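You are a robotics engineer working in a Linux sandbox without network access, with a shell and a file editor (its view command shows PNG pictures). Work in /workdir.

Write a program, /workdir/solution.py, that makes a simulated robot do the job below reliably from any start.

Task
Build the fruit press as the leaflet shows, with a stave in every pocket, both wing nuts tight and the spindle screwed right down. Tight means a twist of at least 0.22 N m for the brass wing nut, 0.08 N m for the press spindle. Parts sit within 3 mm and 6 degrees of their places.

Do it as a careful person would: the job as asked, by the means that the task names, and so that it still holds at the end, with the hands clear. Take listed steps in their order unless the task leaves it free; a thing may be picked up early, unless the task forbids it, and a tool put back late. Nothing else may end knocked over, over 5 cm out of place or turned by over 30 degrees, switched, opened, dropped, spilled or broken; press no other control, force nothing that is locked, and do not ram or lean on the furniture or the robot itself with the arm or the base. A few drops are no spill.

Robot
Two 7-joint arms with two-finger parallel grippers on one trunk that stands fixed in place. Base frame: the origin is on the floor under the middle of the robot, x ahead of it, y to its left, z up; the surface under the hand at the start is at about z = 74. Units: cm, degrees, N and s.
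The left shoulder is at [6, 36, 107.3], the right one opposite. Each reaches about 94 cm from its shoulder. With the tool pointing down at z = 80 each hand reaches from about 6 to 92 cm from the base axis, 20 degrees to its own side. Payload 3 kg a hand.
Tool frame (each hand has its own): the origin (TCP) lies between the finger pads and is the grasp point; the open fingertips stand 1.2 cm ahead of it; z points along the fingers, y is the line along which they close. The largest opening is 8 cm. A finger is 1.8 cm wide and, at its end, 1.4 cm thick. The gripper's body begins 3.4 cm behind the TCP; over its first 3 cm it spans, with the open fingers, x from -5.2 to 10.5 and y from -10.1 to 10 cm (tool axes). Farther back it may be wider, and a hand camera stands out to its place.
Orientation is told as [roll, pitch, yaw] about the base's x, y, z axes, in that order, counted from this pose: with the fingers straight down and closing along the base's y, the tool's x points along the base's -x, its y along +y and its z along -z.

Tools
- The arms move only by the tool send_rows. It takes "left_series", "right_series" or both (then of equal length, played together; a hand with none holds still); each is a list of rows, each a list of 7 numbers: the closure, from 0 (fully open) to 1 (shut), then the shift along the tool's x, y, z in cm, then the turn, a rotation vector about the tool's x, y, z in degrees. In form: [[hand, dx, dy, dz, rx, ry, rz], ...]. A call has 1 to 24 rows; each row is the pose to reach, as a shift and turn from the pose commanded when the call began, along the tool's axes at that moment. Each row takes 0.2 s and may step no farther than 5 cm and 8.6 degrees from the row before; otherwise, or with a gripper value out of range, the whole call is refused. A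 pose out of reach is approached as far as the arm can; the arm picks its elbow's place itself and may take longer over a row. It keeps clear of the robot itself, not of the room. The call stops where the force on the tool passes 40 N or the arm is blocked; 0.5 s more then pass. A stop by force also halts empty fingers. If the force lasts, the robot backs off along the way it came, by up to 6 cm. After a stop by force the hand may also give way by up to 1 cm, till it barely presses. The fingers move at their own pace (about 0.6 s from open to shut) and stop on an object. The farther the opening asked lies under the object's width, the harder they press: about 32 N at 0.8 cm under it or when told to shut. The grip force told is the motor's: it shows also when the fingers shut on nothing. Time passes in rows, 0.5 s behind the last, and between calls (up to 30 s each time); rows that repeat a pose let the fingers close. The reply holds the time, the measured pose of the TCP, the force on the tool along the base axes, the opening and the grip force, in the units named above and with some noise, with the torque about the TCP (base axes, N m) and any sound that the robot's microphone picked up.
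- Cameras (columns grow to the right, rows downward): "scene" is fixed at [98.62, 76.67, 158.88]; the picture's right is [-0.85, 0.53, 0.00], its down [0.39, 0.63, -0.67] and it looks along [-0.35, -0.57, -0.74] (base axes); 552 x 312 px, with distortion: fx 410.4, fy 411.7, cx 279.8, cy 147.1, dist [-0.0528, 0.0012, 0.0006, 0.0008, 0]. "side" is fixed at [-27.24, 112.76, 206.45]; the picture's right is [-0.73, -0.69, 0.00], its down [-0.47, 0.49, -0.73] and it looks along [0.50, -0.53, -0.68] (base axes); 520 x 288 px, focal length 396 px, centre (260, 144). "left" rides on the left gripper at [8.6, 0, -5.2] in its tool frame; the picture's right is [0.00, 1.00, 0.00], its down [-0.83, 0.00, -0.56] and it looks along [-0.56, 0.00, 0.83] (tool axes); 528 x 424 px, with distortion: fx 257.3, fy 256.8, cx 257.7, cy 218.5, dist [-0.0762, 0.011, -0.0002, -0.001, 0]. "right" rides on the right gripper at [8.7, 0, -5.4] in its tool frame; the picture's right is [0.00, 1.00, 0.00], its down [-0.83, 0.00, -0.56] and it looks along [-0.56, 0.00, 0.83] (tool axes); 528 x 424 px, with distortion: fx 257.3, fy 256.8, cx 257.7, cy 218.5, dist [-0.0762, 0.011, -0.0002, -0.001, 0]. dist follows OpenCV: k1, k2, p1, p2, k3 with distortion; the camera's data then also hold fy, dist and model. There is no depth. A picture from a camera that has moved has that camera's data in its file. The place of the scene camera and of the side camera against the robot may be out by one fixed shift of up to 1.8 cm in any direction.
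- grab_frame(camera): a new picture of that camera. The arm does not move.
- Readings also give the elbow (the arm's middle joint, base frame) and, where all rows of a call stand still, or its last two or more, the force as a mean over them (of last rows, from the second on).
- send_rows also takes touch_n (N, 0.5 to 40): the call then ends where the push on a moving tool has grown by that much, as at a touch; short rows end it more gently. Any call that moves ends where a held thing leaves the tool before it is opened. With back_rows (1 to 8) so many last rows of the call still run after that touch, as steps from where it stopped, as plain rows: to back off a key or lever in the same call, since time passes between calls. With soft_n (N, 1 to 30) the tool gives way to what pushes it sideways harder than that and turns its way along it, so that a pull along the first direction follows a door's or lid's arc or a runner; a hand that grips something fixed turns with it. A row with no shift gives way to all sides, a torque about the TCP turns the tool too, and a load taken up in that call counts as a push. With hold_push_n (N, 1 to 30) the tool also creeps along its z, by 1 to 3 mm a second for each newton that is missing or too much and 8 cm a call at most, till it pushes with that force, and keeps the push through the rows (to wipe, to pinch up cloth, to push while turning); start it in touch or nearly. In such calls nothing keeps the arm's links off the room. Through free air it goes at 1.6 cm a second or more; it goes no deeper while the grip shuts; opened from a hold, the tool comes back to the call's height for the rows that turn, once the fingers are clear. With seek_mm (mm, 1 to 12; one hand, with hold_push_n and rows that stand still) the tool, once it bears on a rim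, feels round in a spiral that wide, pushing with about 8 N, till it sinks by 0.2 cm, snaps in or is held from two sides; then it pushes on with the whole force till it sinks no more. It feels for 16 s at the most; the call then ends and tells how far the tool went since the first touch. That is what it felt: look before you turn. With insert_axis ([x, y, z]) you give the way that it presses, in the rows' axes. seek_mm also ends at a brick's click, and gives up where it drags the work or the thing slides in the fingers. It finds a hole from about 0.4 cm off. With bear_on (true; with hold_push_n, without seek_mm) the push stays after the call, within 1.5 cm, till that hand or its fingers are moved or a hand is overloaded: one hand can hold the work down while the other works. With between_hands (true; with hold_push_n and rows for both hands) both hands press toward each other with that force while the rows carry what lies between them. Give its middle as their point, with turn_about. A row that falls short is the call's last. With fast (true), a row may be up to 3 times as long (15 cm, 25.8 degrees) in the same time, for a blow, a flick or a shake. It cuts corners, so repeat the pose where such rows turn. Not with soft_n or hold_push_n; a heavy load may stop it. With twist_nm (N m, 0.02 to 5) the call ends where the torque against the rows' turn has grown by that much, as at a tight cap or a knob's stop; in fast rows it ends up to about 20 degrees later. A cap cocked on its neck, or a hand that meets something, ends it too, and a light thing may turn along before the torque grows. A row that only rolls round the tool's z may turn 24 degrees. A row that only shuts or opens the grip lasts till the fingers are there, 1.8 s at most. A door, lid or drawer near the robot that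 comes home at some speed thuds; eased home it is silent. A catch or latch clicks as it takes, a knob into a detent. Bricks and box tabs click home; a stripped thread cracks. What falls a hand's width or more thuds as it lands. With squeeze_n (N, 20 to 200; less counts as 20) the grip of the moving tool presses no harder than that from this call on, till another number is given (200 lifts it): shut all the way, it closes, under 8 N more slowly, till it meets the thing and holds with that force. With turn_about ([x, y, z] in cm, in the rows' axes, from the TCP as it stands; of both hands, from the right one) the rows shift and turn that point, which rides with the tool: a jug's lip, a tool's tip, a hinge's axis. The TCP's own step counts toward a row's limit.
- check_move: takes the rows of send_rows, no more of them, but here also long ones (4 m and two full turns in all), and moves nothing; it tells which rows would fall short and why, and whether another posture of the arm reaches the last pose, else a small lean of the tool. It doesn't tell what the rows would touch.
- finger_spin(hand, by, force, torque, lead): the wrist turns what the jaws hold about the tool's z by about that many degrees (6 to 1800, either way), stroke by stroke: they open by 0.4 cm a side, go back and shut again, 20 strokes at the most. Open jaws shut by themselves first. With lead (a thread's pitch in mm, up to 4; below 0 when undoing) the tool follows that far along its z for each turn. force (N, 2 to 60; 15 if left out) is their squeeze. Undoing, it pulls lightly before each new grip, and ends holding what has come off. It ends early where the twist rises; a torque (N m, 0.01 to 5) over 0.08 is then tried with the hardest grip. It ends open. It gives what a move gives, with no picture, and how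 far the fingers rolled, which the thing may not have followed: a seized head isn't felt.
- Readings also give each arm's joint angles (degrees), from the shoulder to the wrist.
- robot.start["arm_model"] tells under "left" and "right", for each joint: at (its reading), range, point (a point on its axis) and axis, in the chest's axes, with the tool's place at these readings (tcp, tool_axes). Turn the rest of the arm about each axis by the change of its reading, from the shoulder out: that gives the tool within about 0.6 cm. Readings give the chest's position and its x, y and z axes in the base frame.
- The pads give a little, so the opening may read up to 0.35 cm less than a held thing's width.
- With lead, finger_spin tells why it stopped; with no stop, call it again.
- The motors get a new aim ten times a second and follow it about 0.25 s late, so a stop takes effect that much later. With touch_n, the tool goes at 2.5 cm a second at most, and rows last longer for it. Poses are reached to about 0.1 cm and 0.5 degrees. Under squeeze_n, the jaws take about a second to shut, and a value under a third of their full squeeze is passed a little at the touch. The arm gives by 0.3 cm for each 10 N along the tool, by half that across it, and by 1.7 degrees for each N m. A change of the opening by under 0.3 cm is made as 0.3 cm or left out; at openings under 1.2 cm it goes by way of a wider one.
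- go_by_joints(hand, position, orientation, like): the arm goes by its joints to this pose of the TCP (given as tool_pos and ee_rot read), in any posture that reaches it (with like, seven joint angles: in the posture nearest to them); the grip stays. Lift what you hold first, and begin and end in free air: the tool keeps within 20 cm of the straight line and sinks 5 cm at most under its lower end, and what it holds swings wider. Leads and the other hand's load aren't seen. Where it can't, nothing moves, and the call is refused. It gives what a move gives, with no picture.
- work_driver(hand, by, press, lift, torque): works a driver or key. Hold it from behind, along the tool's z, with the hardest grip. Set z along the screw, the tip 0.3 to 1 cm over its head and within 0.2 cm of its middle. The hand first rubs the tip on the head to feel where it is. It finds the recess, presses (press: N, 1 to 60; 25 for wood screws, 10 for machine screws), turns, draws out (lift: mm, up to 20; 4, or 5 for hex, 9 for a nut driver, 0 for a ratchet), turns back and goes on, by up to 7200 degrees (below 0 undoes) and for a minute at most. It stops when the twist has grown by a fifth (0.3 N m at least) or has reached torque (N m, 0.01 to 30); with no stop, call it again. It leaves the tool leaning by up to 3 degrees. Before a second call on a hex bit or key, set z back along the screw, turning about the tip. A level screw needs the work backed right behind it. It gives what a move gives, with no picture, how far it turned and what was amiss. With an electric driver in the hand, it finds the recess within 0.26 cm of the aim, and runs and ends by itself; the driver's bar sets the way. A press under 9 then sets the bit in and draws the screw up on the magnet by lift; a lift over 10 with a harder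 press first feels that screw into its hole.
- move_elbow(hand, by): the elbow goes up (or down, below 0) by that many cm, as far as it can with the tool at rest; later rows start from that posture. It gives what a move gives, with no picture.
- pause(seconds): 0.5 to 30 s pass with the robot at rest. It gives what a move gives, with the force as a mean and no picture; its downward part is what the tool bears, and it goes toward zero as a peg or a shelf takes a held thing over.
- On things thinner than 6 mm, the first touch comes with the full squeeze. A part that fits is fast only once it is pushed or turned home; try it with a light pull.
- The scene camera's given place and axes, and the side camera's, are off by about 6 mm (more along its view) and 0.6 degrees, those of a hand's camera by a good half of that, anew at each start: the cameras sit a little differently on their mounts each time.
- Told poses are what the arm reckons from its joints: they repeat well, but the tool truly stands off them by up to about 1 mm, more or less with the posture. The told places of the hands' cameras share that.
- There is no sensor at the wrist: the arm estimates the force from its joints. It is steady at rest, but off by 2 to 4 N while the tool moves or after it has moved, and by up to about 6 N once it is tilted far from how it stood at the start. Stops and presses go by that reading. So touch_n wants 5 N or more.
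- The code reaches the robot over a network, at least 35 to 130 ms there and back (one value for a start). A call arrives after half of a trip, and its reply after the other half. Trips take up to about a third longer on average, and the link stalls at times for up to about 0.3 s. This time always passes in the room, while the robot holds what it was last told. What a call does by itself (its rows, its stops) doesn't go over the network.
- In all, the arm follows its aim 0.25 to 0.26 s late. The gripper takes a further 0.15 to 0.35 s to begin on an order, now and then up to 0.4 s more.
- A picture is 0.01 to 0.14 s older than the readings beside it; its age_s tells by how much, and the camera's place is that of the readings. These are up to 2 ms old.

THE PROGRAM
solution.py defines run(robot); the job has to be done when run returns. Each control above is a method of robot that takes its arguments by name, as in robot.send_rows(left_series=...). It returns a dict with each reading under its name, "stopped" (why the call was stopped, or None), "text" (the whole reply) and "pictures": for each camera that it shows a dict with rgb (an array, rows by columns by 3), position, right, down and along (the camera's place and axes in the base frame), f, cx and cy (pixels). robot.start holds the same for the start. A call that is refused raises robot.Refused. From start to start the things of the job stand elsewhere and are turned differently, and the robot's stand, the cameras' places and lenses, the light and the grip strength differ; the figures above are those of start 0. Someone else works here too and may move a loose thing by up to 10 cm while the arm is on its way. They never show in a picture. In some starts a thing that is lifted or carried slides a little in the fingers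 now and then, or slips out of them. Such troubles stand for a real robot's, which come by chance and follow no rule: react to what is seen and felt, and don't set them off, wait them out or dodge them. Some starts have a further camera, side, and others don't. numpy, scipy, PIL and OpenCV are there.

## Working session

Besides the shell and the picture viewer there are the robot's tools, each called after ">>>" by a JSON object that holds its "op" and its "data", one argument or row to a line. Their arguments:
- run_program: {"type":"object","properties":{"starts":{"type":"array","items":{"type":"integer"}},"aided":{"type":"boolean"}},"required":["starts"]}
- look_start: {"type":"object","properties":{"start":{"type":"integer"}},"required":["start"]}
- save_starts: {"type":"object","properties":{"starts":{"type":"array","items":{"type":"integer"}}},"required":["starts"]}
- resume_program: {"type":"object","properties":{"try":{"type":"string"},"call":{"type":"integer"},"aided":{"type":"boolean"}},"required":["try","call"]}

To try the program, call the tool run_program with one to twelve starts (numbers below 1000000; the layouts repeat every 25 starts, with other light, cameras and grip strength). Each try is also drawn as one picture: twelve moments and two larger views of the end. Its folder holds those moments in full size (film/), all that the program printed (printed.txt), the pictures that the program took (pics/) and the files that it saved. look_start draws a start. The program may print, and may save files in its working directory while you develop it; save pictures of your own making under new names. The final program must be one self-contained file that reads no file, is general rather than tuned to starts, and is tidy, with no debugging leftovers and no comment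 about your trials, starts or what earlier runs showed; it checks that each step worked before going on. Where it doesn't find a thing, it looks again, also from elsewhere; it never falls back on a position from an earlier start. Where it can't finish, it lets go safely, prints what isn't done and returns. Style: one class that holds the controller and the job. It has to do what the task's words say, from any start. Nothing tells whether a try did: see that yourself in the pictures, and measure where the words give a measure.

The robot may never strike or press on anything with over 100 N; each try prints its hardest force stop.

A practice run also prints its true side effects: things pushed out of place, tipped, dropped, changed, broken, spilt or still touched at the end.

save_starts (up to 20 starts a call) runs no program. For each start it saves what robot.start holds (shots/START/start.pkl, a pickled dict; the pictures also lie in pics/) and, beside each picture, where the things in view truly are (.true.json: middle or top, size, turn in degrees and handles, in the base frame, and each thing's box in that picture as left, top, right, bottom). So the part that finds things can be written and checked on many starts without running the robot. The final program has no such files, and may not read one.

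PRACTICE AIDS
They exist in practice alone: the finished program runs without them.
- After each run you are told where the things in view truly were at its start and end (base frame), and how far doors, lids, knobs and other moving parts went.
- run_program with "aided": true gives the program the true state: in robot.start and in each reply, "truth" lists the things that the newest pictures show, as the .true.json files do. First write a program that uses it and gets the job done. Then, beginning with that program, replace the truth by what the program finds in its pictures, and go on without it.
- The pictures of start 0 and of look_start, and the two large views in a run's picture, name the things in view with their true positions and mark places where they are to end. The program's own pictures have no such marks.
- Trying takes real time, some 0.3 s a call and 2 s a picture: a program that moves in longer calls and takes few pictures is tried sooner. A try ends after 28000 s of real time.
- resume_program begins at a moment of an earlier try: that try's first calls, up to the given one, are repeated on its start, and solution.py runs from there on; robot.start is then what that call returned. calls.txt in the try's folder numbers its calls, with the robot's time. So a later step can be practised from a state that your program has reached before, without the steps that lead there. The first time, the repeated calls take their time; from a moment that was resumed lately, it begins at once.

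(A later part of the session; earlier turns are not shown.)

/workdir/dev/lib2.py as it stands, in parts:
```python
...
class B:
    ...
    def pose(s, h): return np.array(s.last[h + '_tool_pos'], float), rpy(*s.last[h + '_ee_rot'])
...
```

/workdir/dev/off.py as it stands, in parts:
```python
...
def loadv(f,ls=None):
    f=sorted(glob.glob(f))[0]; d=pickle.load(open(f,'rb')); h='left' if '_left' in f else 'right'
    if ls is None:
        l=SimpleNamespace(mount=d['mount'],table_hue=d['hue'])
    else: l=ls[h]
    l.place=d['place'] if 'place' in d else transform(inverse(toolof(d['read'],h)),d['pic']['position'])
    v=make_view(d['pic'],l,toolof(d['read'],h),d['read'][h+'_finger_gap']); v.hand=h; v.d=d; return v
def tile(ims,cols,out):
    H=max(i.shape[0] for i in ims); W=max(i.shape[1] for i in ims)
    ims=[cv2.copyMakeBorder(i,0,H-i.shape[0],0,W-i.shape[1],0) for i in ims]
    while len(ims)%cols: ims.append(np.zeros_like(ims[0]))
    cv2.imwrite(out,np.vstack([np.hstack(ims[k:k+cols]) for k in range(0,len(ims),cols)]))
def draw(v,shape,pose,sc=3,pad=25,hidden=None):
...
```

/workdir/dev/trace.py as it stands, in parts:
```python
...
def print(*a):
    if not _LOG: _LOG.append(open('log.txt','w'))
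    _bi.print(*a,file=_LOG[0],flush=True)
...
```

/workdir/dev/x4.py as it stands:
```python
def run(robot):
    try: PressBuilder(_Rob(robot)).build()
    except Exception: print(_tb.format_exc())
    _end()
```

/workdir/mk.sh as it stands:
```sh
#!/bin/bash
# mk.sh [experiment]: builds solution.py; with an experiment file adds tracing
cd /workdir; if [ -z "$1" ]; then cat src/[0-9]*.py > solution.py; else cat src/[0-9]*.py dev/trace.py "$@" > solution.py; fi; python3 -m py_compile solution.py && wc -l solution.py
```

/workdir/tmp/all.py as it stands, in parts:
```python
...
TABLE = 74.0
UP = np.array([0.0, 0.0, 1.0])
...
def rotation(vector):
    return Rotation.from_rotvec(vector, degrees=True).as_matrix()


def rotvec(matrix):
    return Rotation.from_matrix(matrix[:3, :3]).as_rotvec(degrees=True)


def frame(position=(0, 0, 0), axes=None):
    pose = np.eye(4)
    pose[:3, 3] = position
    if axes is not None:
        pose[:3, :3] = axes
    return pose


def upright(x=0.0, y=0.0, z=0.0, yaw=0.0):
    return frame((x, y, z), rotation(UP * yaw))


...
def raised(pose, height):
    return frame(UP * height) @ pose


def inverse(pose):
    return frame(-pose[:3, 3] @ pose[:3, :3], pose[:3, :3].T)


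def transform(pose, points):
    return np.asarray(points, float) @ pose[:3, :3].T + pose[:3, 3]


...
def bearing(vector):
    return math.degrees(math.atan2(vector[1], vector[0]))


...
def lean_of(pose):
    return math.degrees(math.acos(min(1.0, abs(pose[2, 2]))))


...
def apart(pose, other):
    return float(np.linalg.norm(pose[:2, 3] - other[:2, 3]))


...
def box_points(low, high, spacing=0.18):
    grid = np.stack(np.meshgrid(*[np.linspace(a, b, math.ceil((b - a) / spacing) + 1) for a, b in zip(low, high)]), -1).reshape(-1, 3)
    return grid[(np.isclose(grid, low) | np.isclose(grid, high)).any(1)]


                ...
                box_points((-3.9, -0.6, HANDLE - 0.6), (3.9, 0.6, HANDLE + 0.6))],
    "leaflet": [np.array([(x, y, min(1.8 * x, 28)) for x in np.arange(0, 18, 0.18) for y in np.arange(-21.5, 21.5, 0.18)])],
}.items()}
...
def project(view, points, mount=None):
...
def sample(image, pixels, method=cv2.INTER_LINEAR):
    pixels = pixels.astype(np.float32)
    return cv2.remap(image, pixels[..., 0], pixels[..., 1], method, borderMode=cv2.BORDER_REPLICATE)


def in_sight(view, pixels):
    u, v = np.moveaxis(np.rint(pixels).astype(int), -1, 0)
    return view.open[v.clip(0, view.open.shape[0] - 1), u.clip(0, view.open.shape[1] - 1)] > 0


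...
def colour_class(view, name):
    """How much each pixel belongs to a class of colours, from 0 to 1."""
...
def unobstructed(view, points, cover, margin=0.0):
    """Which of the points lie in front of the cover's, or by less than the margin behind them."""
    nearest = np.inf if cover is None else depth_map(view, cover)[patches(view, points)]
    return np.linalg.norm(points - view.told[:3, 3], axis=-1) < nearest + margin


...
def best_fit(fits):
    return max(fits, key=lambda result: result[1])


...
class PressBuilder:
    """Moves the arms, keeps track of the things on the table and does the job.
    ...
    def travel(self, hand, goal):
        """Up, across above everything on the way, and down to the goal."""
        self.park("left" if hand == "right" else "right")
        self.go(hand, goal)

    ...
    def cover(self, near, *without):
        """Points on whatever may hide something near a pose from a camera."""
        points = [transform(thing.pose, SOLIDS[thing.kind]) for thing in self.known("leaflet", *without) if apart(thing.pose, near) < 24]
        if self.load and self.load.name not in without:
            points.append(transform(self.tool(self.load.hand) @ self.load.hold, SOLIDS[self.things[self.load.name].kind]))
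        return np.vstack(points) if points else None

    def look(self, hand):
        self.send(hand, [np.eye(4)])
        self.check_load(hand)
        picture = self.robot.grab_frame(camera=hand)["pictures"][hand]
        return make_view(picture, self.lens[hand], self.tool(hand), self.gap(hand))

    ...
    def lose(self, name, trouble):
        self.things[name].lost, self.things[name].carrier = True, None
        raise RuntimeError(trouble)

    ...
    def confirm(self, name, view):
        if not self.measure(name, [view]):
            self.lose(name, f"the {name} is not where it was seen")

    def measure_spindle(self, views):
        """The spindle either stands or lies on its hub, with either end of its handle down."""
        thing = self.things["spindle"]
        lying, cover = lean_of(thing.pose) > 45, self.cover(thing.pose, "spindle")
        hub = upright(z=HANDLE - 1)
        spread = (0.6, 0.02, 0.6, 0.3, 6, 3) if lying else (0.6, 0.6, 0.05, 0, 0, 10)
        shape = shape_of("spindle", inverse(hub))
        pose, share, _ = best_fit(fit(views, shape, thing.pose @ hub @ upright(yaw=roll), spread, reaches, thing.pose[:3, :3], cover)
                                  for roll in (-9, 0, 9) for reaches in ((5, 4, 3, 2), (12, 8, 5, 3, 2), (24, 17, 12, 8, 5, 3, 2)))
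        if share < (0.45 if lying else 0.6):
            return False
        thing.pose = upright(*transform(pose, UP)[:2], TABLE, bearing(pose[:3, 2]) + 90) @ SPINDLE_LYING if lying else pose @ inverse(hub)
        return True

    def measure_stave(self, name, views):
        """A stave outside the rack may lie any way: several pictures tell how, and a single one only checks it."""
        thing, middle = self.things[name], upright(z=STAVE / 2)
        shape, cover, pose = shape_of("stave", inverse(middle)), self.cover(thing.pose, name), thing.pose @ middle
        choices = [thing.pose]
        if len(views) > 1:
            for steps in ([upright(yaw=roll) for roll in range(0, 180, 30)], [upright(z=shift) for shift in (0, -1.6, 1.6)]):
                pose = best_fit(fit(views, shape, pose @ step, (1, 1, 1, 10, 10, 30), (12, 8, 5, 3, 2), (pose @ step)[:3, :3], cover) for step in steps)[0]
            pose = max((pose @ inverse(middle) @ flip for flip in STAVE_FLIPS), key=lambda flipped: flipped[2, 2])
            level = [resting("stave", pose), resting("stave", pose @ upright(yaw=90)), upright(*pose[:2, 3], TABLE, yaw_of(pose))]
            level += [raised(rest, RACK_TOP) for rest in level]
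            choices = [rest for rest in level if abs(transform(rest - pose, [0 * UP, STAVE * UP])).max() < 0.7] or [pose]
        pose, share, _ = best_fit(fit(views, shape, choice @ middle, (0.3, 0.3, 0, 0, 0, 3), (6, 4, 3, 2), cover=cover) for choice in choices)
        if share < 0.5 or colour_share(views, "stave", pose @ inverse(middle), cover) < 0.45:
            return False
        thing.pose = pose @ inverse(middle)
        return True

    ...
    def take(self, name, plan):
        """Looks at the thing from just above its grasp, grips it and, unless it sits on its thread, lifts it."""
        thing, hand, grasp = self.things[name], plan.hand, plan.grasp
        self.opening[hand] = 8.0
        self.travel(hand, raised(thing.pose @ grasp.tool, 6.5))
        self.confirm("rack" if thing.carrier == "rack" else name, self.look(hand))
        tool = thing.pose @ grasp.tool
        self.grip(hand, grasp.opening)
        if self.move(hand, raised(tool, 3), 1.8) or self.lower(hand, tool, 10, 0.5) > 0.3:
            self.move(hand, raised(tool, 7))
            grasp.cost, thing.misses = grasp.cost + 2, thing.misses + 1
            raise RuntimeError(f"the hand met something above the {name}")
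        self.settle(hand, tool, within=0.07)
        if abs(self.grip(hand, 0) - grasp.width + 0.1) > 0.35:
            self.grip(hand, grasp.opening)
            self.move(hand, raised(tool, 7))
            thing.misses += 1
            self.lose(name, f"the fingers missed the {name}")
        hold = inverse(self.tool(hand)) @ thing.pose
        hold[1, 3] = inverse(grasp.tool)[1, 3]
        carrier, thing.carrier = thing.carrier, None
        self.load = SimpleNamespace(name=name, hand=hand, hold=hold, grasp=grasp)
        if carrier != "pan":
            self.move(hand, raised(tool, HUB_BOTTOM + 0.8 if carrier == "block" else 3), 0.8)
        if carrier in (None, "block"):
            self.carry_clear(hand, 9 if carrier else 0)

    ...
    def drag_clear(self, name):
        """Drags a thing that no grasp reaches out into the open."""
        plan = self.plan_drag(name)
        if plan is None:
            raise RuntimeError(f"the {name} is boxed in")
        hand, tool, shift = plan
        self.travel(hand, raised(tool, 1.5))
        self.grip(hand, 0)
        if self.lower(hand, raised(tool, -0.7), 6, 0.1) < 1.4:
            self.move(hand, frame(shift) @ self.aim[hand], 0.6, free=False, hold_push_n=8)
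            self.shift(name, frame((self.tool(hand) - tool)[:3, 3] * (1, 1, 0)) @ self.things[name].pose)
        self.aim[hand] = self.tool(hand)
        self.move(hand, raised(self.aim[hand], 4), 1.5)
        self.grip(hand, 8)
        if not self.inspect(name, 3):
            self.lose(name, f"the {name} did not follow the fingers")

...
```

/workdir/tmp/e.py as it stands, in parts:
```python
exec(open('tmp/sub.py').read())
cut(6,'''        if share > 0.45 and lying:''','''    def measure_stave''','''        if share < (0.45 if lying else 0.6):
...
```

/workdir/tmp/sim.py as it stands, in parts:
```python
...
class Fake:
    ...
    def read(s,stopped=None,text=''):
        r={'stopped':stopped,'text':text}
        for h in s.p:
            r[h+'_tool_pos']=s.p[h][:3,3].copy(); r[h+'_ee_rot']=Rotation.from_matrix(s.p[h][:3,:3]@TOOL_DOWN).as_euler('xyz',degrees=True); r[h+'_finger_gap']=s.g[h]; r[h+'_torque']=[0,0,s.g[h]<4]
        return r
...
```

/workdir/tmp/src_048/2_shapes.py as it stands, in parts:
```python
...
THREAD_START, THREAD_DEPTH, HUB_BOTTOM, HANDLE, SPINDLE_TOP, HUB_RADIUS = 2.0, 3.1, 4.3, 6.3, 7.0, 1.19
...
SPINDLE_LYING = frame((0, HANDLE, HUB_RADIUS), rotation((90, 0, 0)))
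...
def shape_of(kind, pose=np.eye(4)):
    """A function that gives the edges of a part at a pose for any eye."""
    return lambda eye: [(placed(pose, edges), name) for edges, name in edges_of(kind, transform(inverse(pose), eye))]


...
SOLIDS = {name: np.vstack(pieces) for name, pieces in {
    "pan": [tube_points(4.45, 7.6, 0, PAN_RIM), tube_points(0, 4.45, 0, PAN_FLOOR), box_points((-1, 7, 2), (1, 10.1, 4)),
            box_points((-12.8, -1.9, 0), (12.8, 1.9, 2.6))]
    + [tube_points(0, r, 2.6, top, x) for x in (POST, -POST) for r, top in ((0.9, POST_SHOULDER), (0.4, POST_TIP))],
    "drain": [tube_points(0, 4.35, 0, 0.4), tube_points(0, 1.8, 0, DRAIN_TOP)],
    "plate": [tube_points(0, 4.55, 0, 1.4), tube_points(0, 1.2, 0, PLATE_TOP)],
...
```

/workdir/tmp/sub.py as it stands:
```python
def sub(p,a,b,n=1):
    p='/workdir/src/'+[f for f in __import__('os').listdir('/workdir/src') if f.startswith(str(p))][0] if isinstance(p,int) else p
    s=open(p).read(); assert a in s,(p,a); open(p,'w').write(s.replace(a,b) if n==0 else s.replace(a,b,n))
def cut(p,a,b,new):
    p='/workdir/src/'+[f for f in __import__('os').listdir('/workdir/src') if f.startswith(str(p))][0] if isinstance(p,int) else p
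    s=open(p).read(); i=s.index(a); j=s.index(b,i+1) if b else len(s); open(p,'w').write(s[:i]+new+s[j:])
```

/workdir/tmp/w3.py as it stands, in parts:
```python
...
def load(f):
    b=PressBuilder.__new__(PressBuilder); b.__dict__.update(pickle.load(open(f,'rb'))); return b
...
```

View /workdir/tmp/a.png

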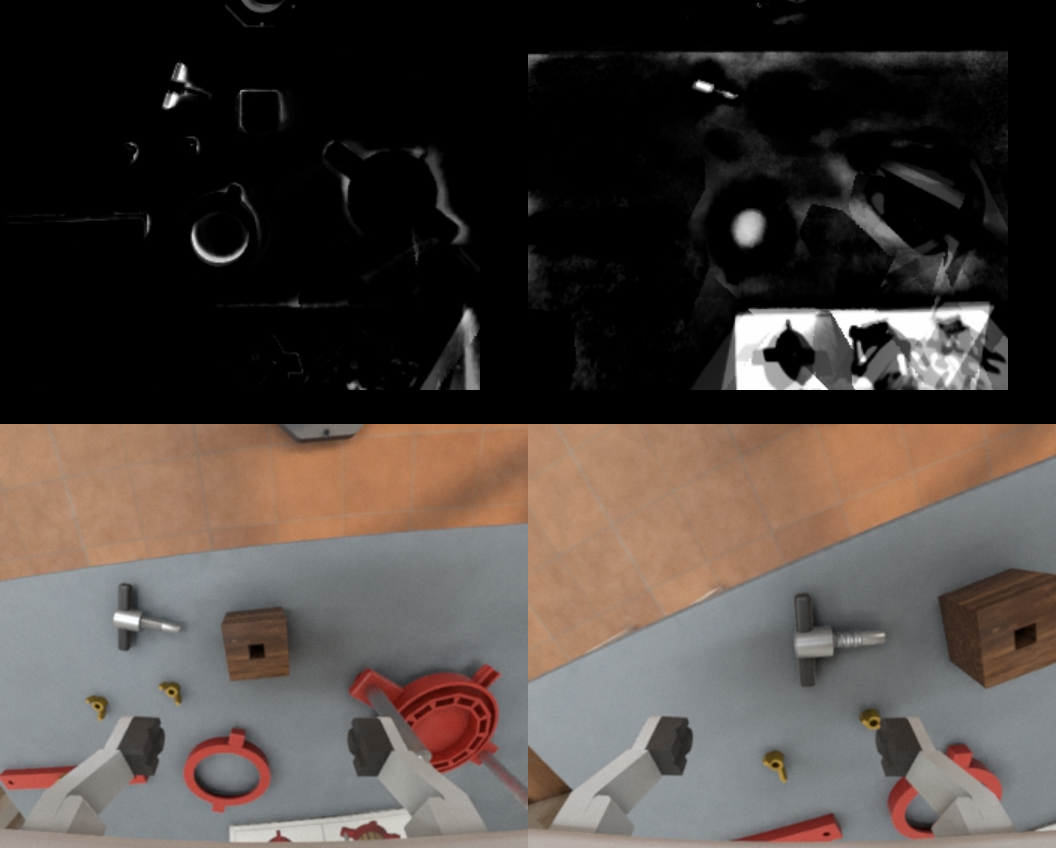

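```bash
cd /workdir && grep " v1[01] fit" runs/048_start71/log.txt | cut -c1-100 | awk '{print $1,$4}' | tr '\n' ' '; grep -n "def spindle_edges" -A28 src/2_shapes.py; cat > tmp/w8.py <<'E'
exec(open('/workdir/dev/off.py').read())
R='runs/048_start71/'
b=PressBuilder.__new__(PressBuilder); b.__dict__.update(pickle.load(open(R+f'state_prepare_pan.pkl','rb')))
print(b.lens['right'].mount)
ims=[]
for mount in (np.zeros(6),b.lens['right'].mount):
    v=loadv(R+'v009*'); v.lens.mount=mount
    b.things['spindle'].pose=upright(59.5,-40.5,74,-202.5)@SPINDLE_LYING
    _f=fit; L=[]
    def fit(*a,**k):
        r=_f(*a,**k); L.append(r); return r
    print(b.measure_spindle([v]),[round(r[1],2) for r in L]); fit=_f
    ims.append(draw(v,shape_of('spindle',inverse(upright(z=HANDLE-1))),best_fit(L)[0],5))
tile(ims,2,'tmp/a.png')
E
python3 tmp/w8.py
```

```text
v10 0.31 v10 0.23 v10 0.29 v10 0.33 v10 0.24 v10 0.38 v10 0.28 v10 0.22 v10 0.29 v11 0.34 v11 0.49 v11 0.28 v11 0.24 v11 0.24 v11 0.44 v11 0.23 v11 0.25 v11 0.28 [ 0.022 -0.192 -0.438  0.069 -0.089 -0.302]
False [0.4, 0.42, 0.31, 0.41, 0.39, 0.41, 0.36, 0.45, 0.39]
True [0.4, 0.44, 0.35, 0.44, 0.38, 0.35, 0.47, 0.35, 0.37]
```

View /workdir/tmp/a.png

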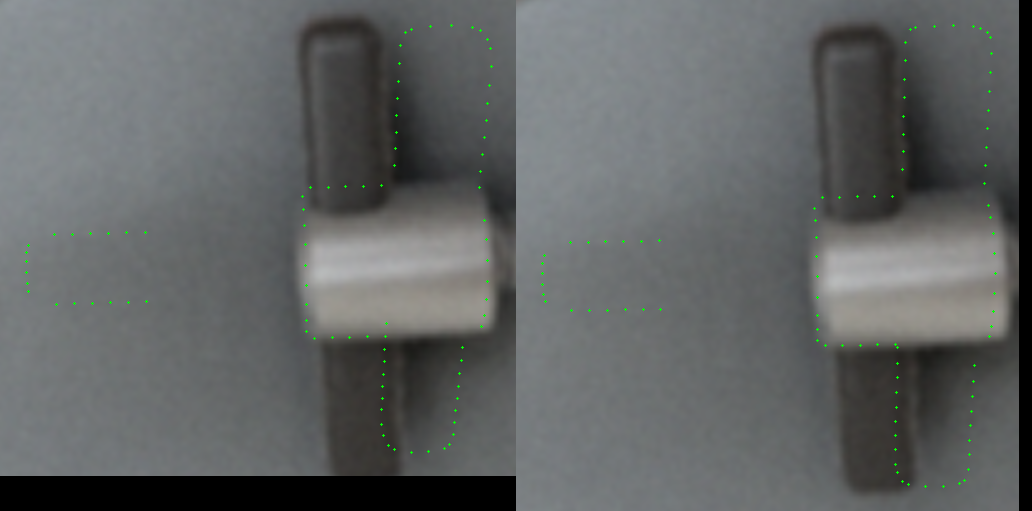

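```bash
cd /workdir && grep -n "spindle" src/2_shapes.py | head; sed -n '/^def edges_of/,/^def pattern_of/p' src/2_shapes.py | grep -n -A16 '"spindle"'; cat > tmp/w9.py <<'E'
exec(open('/workdir/dev/off.py').read())
hub=upright(z=HANDLE-1); shape=shape_of('spindle',inverse(hub))
def trial(v,pose,cover):
    return best_fit(fit([v],shape,pose@hub@upright(yaw=roll),(0.6,0.02,0.6,0.3,6,3),re,pose[:3,:3],cover) for roll in (-9,0,9) for re in ((5,4,3,2),(12,8,5,3,2),(24,17,12,8,5,3,2)))
def col(v,pose,cover):
    P=SOLIDS['spindle']; out=[]
    for pts,c in ((P[abs(P[:,0])>1.6],'black'),(P[(abs(P[:,0])<1.3)&(P[:,2]<5.5)],'steel')):
        w=transform(pose,pts); px=project(v,w); ok=in_sight(v,px)&unobstructed(v,w,cover,.5)
        out.append(sample(colour_class(v,c),px[None])[0][ok].mean() if ok.sum()>10 else -1)
    return '%.2f %.2f'%tuple(out)
for R in sorted(glob.glob('runs/04[458]_start*')):
    if int(R.split('start')[1])%2!=int(sys.argv[1]): continue
    out=[]
    for f in sorted(glob.glob(R+'/v*.pkl'))[6:45]:
        d=pickle.load(open(f,'rb')); T=d['things']
        if 'spindle' not in T or d['load'] or lean_of(T['spindle'].pose)<45: continue
        v=loadv(f); m=transform(T['spindle'].pose,UP*3.5); l=transform(inverse(v.told),m)
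        if np.hypot(*l[:2])>1.2 or l[2]>24: continue
        b=PressBuilder.__new__(PressBuilder); b.things=T; b.load=None; p=T['spindle'].pose; cover=b.cover(p,'spindle')
        flip=p@upright(z=5.65)@frame(axes=rotation((0,180,0)))@upright(z=-5.65)
        A=[trial(v,q,cover) for q in (p,flip)]
        out.append(f[-14:-10].strip('/_')+' '+' / '.join(f"{a[1]:.2f} ({col(v,a[0]@inverse(hub),cover)})" for a in A))
        if len(out)>=(2 if '71' not in R else 6): break
    print(R[5:],' | '.join(out),flush=True)
E
(python3 tmp/w9.py 0 > tmp/o0.txt &  python3 tmp/w9.py 1 > tmp/o1.txt; wait); cat tmp/o0.txt tmp/o1.txt | sort
```

```text
23:           "spindle": SimpleNamespace(depth=THREAD_DEPTH, home=POST_SHOULDER + BUSH_TOP - HUB_BOTTOM, pitch=0.175, rise=2.4, twist=0.25)}
34:    "spindle": (upright(z=POST_SHOULDER + BUSH_TOP - THREAD_DEPTH), 30),
113:    ways = {"stave": [lying for lying, _ in STAVE_LYING], "spindle": [SPINDLE_LYING, np.eye(4)], "nut": NUT_LYING + [np.eye(4)]}.get(kind, [np.eye(4)])
184:    if kind == "spindle":
234:    if kind == "lying spindle":
238:    if kind == "standing spindle":
244:ROOM = {"beam": 1, "hoop": 4, "rack": 5, "plate": 3, "block": 2.5, "drain": 3.5, "nut": 0.7, "lying spindle": 0.1}
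245:COLOURS = {"drain": "steel", "stave": "wood", "hoop": "red", "plate": "yellow", "beam": "red", "nut": "yellow", "spindle": "steel"}
247:            "lying spindle": 360, "standing spindle": 180}
275:    "spindle": [tube_points(0, 0.62, 0, HUB_BOTTOM), tube_points(0, HUB_RADIUS, HUB_BOTTOM, SPINDLE_TOP),
43:    if kind == "spindle":
44-        handle, bar = outline(HANDLE_CORNERS, eye, 0.3, 0.25), ((-4, -0.7, HANDLE - 0.6), (4, 0.7, HANDLE + 0.6))
45-        handle = handle[abs(handle[:, 0]) > 1.5]
46-        if eye[2] - SPINDLE_TOP > 0.9 * np.linalg.norm(eye[:2]):
47-            return [(handle, "any"), (circle(1.18, SPINDLE_TOP - 0.08, 1, 30), "grey")]
48-        ends = [end_arc(HUB_RADIUS, HUB_BOTTOM, -1, eye, 24), end_arc(HUB_RADIUS, SPINDLE_TOP, 1, eye, 24)]
49-        if eye[2] > SPINDLE_TOP + 2:
50-            ends[1] = facing(circle(1.05, SPINDLE_TOP + 0.14, 1, 24), eye, -1)
51-        sides = [flanks(HUB_RADIUS, HUB_BOTTOM, HANDLE - 0.6, eye, 5), flanks(0.55, 0.2, THREAD_START, eye, 6), end_arc(0.44, 0, -1, eye, 16)]
52-        return [(handle, "dark"), (unhidden(np.vstack(ends), eye, *bar), "grey"), (unhidden(np.vstack(sides), eye, *bar), "any")]
53-    raise KeyError(kind)
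54-
55-
56-def shape_of(kind, pose=np.eye(4)):
57-    """A function that gives the edges of a part at a pose for any eye."""
58-    return lambda eye: [(placed(pose, edges), name) for edges, name in edges_of(kind, transform(inverse(pose), eye))]
59-
044_start38 v009 0.74 (0.84 0.67) / 0.40 (0.56 0.30) | v032 0.85 (0.84 0.58) / 0.47 (0.45 0.32)
044_start39 v009 0.97 (0.73 0.33) / 0.48 (0.29 0.25) | v018 0.92 (0.65 0.51) / 0.80 (0.65 0.23)
044_start40 v009 0.67 (0.56 0.61) / 0.48 (0.37 0.25) | v032 0.74 (0.61 0.57) / 0.47 (0.46 0.15)
044_start41 
044_start42 v009 0.90 (0.67 0.34) / 0.44 (0.53 0.10) | v036 0.91 (0.55 0.35) / 0.61 (0.56 0.19)
044_start43 v009 0.90 (0.67 0.46) / 0.60 (0.41 0.62) | v032 0.89 (0.70 0.47) / 0.67 (0.45 0.65)
044_start44 v009 0.80 (0.69 0.63) / 0.53 (0.33 0.23) | v036 0.84 (0.63 0.63) / 0.66 (0.63 0.00)
044_start45 v009 0.73 (0.83 0.35) / 0.52 (0.78 0.05) | v032 0.76 (0.81 0.34) / 0.50 (0.78 0.04)
044_start46 v009 0.97 (0.79 0.46) / 0.67 (0.33 0.32) | v032 0.97 (0.79 0.48) / 0.56 (0.78 0.01)
044_start47 v009 0.86 (0.63 0.49) / 0.54 (0.67 0.01) | v040 0.89 (0.67 0.50) / 0.53 (0.68 0.00)
044_start48 v009 0.83 (0.75 0.54) / 0.47 (0.45 0.11)
044_start49 v009 0.86 (0.66 0.61) / 0.54 (0.31 0.21) | v036 0.84 (0.68 0.64) / 0.51 (0.45 0.16)
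045_start50 v009 0.94 (0.67 0.52) / 0.56 (0.41 0.53) | v032 0.94 (0.69 0.54) / 0.48 (0.45 0.24)
045_start51 v009 0.89 (0.69 0.42) / 0.36 (0.29 0.40) | v037 0.95 (0.76 0.38) / 0.44 (0.26 0.29)
045_start52 v009 0.90 (0.73 0.41) / 0.47 (0.53 0.35) | v032 0.92 (0.69 0.41) / 0.49 (0.54 0.12)
045_start53 v009 0.88 (0.78 0.49) / 0.53 (0.68 0.18) | v028 0.86 (0.79 0.52) / 0.63 (0.46 0.34)
045_start54 v009 0.84 (0.75 0.47) / 0.55 (0.33 0.13) | v032 0.91 (0.75 0.49) / 0.57 (0.33 0.13)
045_start55 v009 0.97 (0.73 0.38) / 0.56 (0.73 0.06) | v028 0.94 (0.72 0.40) / 0.38 (0.20 0.36)
045_start56 
045_start57 v009 0.82 (0.67 0.46) / 0.57 (0.28 0.70) | v036 0.85 (0.67 0.46) / 0.53 (0.50 0.39)
045_start58 v009 0.90 (0.70 0.47) / 0.53 (0.71 0.02) | v036 0.95 (0.62 0.52) / 0.57 (0.63 0.12)
045_start59 v009 0.87 (0.73 0.52) / 0.41 (0.70 0.05) | v028 0.90 (0.73 0.53) / 0.46 (0.50 0.29)
045_start60 v009 0.85 (0.38 0.62) / 0.56 (0.20 0.14) | v040 0.84 (0.37 0.63) / 0.57 (0.20 0.14)
045_start61 v009 0.80 (0.63 0.61) / 0.51 (0.64 0.02) | v036 0.80 (0.62 0.59) / 0.55 (0.61 0.03)
048_start56 
048_start61 v009 0.80 (0.63 0.60) / 0.49 (0.63 0.02) | v036 0.74 (0.63 0.61) / 0.51 (0.49 0.12)
048_start62 v009 0.88 (0.62 0.40) / 0.57 (0.58 0.11) | v036 0.89 (0.65 0.41) / 0.58 (0.46 0.12)
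048_start63 v009 0.80 (0.84 0.60) / 0.56 (0.55 0.32) | v032 0.98 (0.79 0.58) / 0.59 (0.37 0.32)
048_start64 v009 0.83 (0.80 0.41) / 0.48 (0.54 0.16) | v036 0.82 (0.60 0.41) / 0.55 (0.20 0.49)
048_start65 v009 0.82 (0.61 0.58) / 0.57 (0.41 0.11) | v032 0.82 (0.62 0.58) / 0.68 (0.44 0.13)
048_start66 
048_start67 v009 0.95 (0.76 0.29) / 0.56 (0.76 0.08) | v036 0.96 (0.74 0.31) / 0.54 (0.75 0.43)
048_start68 v009 0.74 (0.68 0.49) / 0.59 (0.38 0.78) | v032 0.80 (0.63 0.45) / 0.61 (0.47 0.61)
048_start69 v009 0.81 (0.68 0.59) / 0.53 (0.32 0.21) | v032 0.87 (0.67 0.62) / 0.58 (0.45 0.12)
048_start70 v009 0.77 (0.80 0.37) / 0.46 (0.78 0.04) | v036 0.83 (0.82 0.38) / 0.49 (0.46 0.35)
048_start71 v009 0.45 (0.50 0.21) / 0.88 (0.68 0.50) | v034 0.53 (0.13 0.74) / 0.51 (0.08 0.51) | v035 0.46 (0.10 0.84) / 0.43 (0.05 0.32)
```

```bash
cd /workdir && cat > tmp/w10.py <<'E'
import glob,re
out=[]
for f in sorted(glob.glob('runs/04[2458]_start*/log.txt')):
    L=open(f).read().split('\n')
    for i,l in enumerate(L):
        if 'took spindle' in l:
            j=i; 
            while 'fit share' not in L[j]: j-=1
            sh=[float(x.split()[3]) for x in L[j-8:j+1] if 'fit share' in x]
            lean=float(re.search(r'at \[(.*?)\]',l).group(1).split()[-1])
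            out.append((lean>45,max(sh),f[5:16],L[j].split()[0]))
for ly in (True,False): print(ly,[o[1:] for o in sorted(out) if o[0]==ly][:10],len([o for o in out if o[0]==ly]))
E
python3 tmp/w10.py
```

```text
True [(0.71, '042_start29', 'v40'), (0.71, '042_start34', 'v32'), (0.71, '044_start40', 'v35'), (0.71, '044_start45', 'v43'), (0.72, '044_start45', 'v35'), (0.74, '042_start30', 'v36'), (0.74, '048_start69', 'v34'), (0.74, '048_start70', 'v39'), (0.75, '044_start49', 'v39'), (0.76, '042_start36', 'v44')] 80
False [(0.79, '048_start56', 'v102'), (0.79, '048_start61', 'v102'), (0.83, '044_start45', 'v121'), (0.85, '044_start39', 'v100'), (0.86, '045_start61', 'v51'), (0.87, '042_start25', 'v101'), (0.87, '044_start38', 'v127'), (0.88, '044_start40', 'v94'), (0.88, '044_start47', 'v106'), (0.88, '044_start48', 'v112')] 45
```

```bash
cd /workdir && cat > tmp/ed.py <<'E'
exec(open('tmp/sub.py').read())
cut(6,'    def measure_spindle','    def measure_stave','''    def measure_spindle(self, views):
        """The spindle either stands or lies on its hub, with either end of its handle down and its tip pointing either way."""
        thing = self.things["spindle"]
        lying, cover = lean_of(thing.pose) > 45, self.cover(thing.pose, "spindle")
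        hub = upright(z=HANDLE - 1)
        spread = (0.6, 0.02, 0.6, 0.3, 6, 3) if lying else (0.6, 0.6, 0.05, 0, 0, 10)
        shape, ways = shape_of("spindle", inverse(hub)), [thing.pose @ hub] + [thing.pose @ hub @ frame(0.7 * UP, rotation((0, 180, 0)))] * lying
        pose, share, _ = best_fit(fit(views, shape, way @ upright(yaw=roll), spread, reaches, way[:3, :3], cover) for way in ways
                                  for roll in (-9, 0, 9) for reaches in ((5, 4, 3, 2), (12, 8, 5, 3, 2), (24, 17, 12, 8, 5, 3, 2)))
        if share < 0.6 or lying and colour_share(views, "handle", pose @ inverse(hub), cover) < 0.2:
            return False
        thing.pose = upright(*transform(pose, UP)[:2], TABLE, bearing(pose[:3, 2]) + 90) @ SPINDLE_LYING if lying else pose @ inverse(hub)
        return True

''')
sub(2,'''"nut": "yellow", "spindle": "steel"}''','''"nut": "yellow", "spindle": "steel",
           "handle": "black"}''')
sub(2,'''    "leaflet": [np.array''','''    "handle": [box_points((x - 1.1, -0.6, HANDLE - 0.6), (x + 1.1, 0.6, HANDLE + 0.6)) for x in (2.8, -2.8)],
    "leaflet": [np.array''')
sub(7,'''        self.travel(hand, raised(thing.pose @ grasp.tool, 6.5))
        self.confirm("rack" if thing.carrier == "rack" else name, self.look(hand))
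        tool = thing.pose @ grasp.tool
''','''        planned = thing.pose @ grasp.tool
        self.travel(hand, raised(planned, 6.5))
        self.confirm("rack" if thing.carrier == "rack" else name, self.look(hand))
        tool = thing.pose @ grasp.tool
        if apart(tool, planned) > 2.5 or np.linalg.norm(rotvec(inverse(planned) @ tool)) > 25:
            raise RuntimeError(f"the {name} does not lie as it did")
''')
sub(7,'''            raise RuntimeError(f"the {name} is boxed in")''','''            self.lose(name, f"the {name} is boxed in")''')
E
python3 tmp/ed.py; cat > tmp/w9.py <<'E'
exec(open('/workdir/dev/off.py').read())
_cs=colour_share; C=[]
def colour_share(*a): r=_cs(*a); C.append(r); return r
for R in sorted(glob.glob('runs/04[458]_start*')):
    if int(R.split('start')[1])%2!=int(sys.argv[1]): continue
    out=[]; L=open(R+'/log.txt').read().split('\n'); vs=[9] if '71' not in R else [9,10,11,34,35]
    for i,l in enumerate(L):
        if 'took spindle' in l:
            j=i
            while 'fit share' not in L[j]: j-=1
            vs.append(int(L[j].split()[0][1:]))
    for k in vs:
        f=glob.glob(R+f'/v{k:03d}*')[0]
        d=pickle.load(open(f,'rb')); T=d['things']
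        if 'spindle' not in T or d['load'] or lean_of(T['spindle'].pose)<45: continue
        v=loadv(f); b=PressBuilder.__new__(PressBuilder); b.things=T; b.load=None; p=T['spindle'].pose; C.clear()
        ok=b.measure_spindle([v]); q=T['spindle'].pose
        out.append(f"v{k} {int(ok)} c{C[0] if C else -1:.2f} {np.linalg.norm(rotvec(inverse(p)@q)):.0f}deg")
    print(R[5:],' | '.join(out),flush=True)
E
(python3 tmp/w9.py 0 > tmp/o0.txt &  python3 tmp/w9.py 1 > tmp/o1.txt; wait); cat tmp/o0.txt tmp/o1.txt | sort
```

```text
044_start38 v9 1 c0.85 1deg | v38 1 c0.47 0deg | v39 1 c0.83 0deg
044_start39 v9 1 c0.74 3deg | v18 1 c0.65 1deg | v43 1 c0.71 1deg
044_start40 v9 1 c0.58 3deg | v34 1 c0.52 0deg | v35 1 c0.57 1deg
044_start41 
044_start42 v9 1 c0.67 3deg | v39 1 c0.52 0deg | v40 1 c0.61 0deg
044_start43 v9 1 c0.65 1deg | v34 1 c0.62 0deg
044_start44 v9 1 c0.69 5deg | v38 1 c0.62 0deg | v39 1 c0.76 2deg
044_start45 v9 1 c0.84 6deg | v35 1 c0.71 0deg | v43 1 c0.68 1deg
044_start46 v9 1 c0.80 3deg | v34 1 c0.70 1deg
044_start47 v9 1 c0.64 3deg | v42 1 c0.46 0deg | v43 1 c0.76 1deg
044_start48 v9 1 c0.74 1deg | v55 1 c0.64 2deg
044_start49 v9 1 c0.66 2deg | v38 1 c0.73 0deg | v39 1 c0.53 1deg
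045_start50 v9 1 c0.64 7deg | v36 1 c0.58 0deg | v37 1 c0.54 0deg
045_start51 v9 1 c0.69 0deg | v14 1 c0.48 1deg | v40 1 c0.67 1deg
045_start52 v9 1 c0.74 0deg | v35 1 c0.69 1deg | v36 1 c0.66 1deg
045_start53 v9 1 c0.79 4deg | v31 1 c0.58 0deg | v32 1 c0.78 0deg
045_start54 v9 1 c0.75 2deg | v35 1 c0.66 0deg | v36 1 c0.85 0deg
045_start55 v9 1 c0.74 3deg | v30 1 c0.72 1deg | v31 1 c0.74 1deg
045_start56 
045_start57 v9 1 c0.65 3deg | v38 1 c0.55 0deg | v39 1 c0.66 1deg
045_start58 v9 1 c0.72 2deg | v39 1 c0.70 0deg | v40 1 c0.74 0deg
045_start59 v9 1 c0.74 3deg | v35 1 c0.54 0deg | v36 1 c0.81 0deg
045_start60 v9 1 c0.36 2deg | v42 1 c0.59 0deg | v43 1 c0.59 0deg
045_start61 v9 1 c0.62 2deg | v39 1 c0.53 0deg | v40 1 c0.58 1deg
048_start56 
048_start61 v9 1 c0.62 2deg | v39 1 c0.63 0deg | v40 1 c0.72 0deg
048_start62 v9 1 c0.63 1deg | v39 1 c0.55 0deg | v40 1 c0.65 0deg
048_start63 v9 1 c0.85 1deg | v34 1 c0.59 0deg | v35 1 c0.54 0deg
048_start64 v9 1 c0.80 3deg | v38 1 c0.44 0deg | v39 1 c0.62 2deg
048_start65 v9 1 c0.62 2deg | v34 1 c0.58 0deg | v35 1 c0.72 1deg
048_start66 
048_start67 v9 1 c0.77 3deg | v39 1 c0.72 0deg | v40 1 c0.80 0deg
048_start68 v9 1 c0.66 2deg | v34 1 c0.58 0deg | v35 1 c0.70 0deg | v39 1 c0.64 0deg
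048_start69 v9 1 c0.67 4deg | v34 1 c0.70 0deg | v35 1 c0.77 0deg
048_start70 v9 1 c0.81 5deg | v39 1 c0.66 1deg
048_start71 v9 1 c0.69 175deg | v10 0 c-1.00 0deg | v11 0 c-1.00 0deg | v34 0 c-1.00 0deg | v35 0 c-1.00 0deg
```

```bash
cd /workdir && ./mk.sh dev/x4.py && rm -rf tmp/src_049 && cp -r src tmp/src_049
```

```text
1949 solution.py
```

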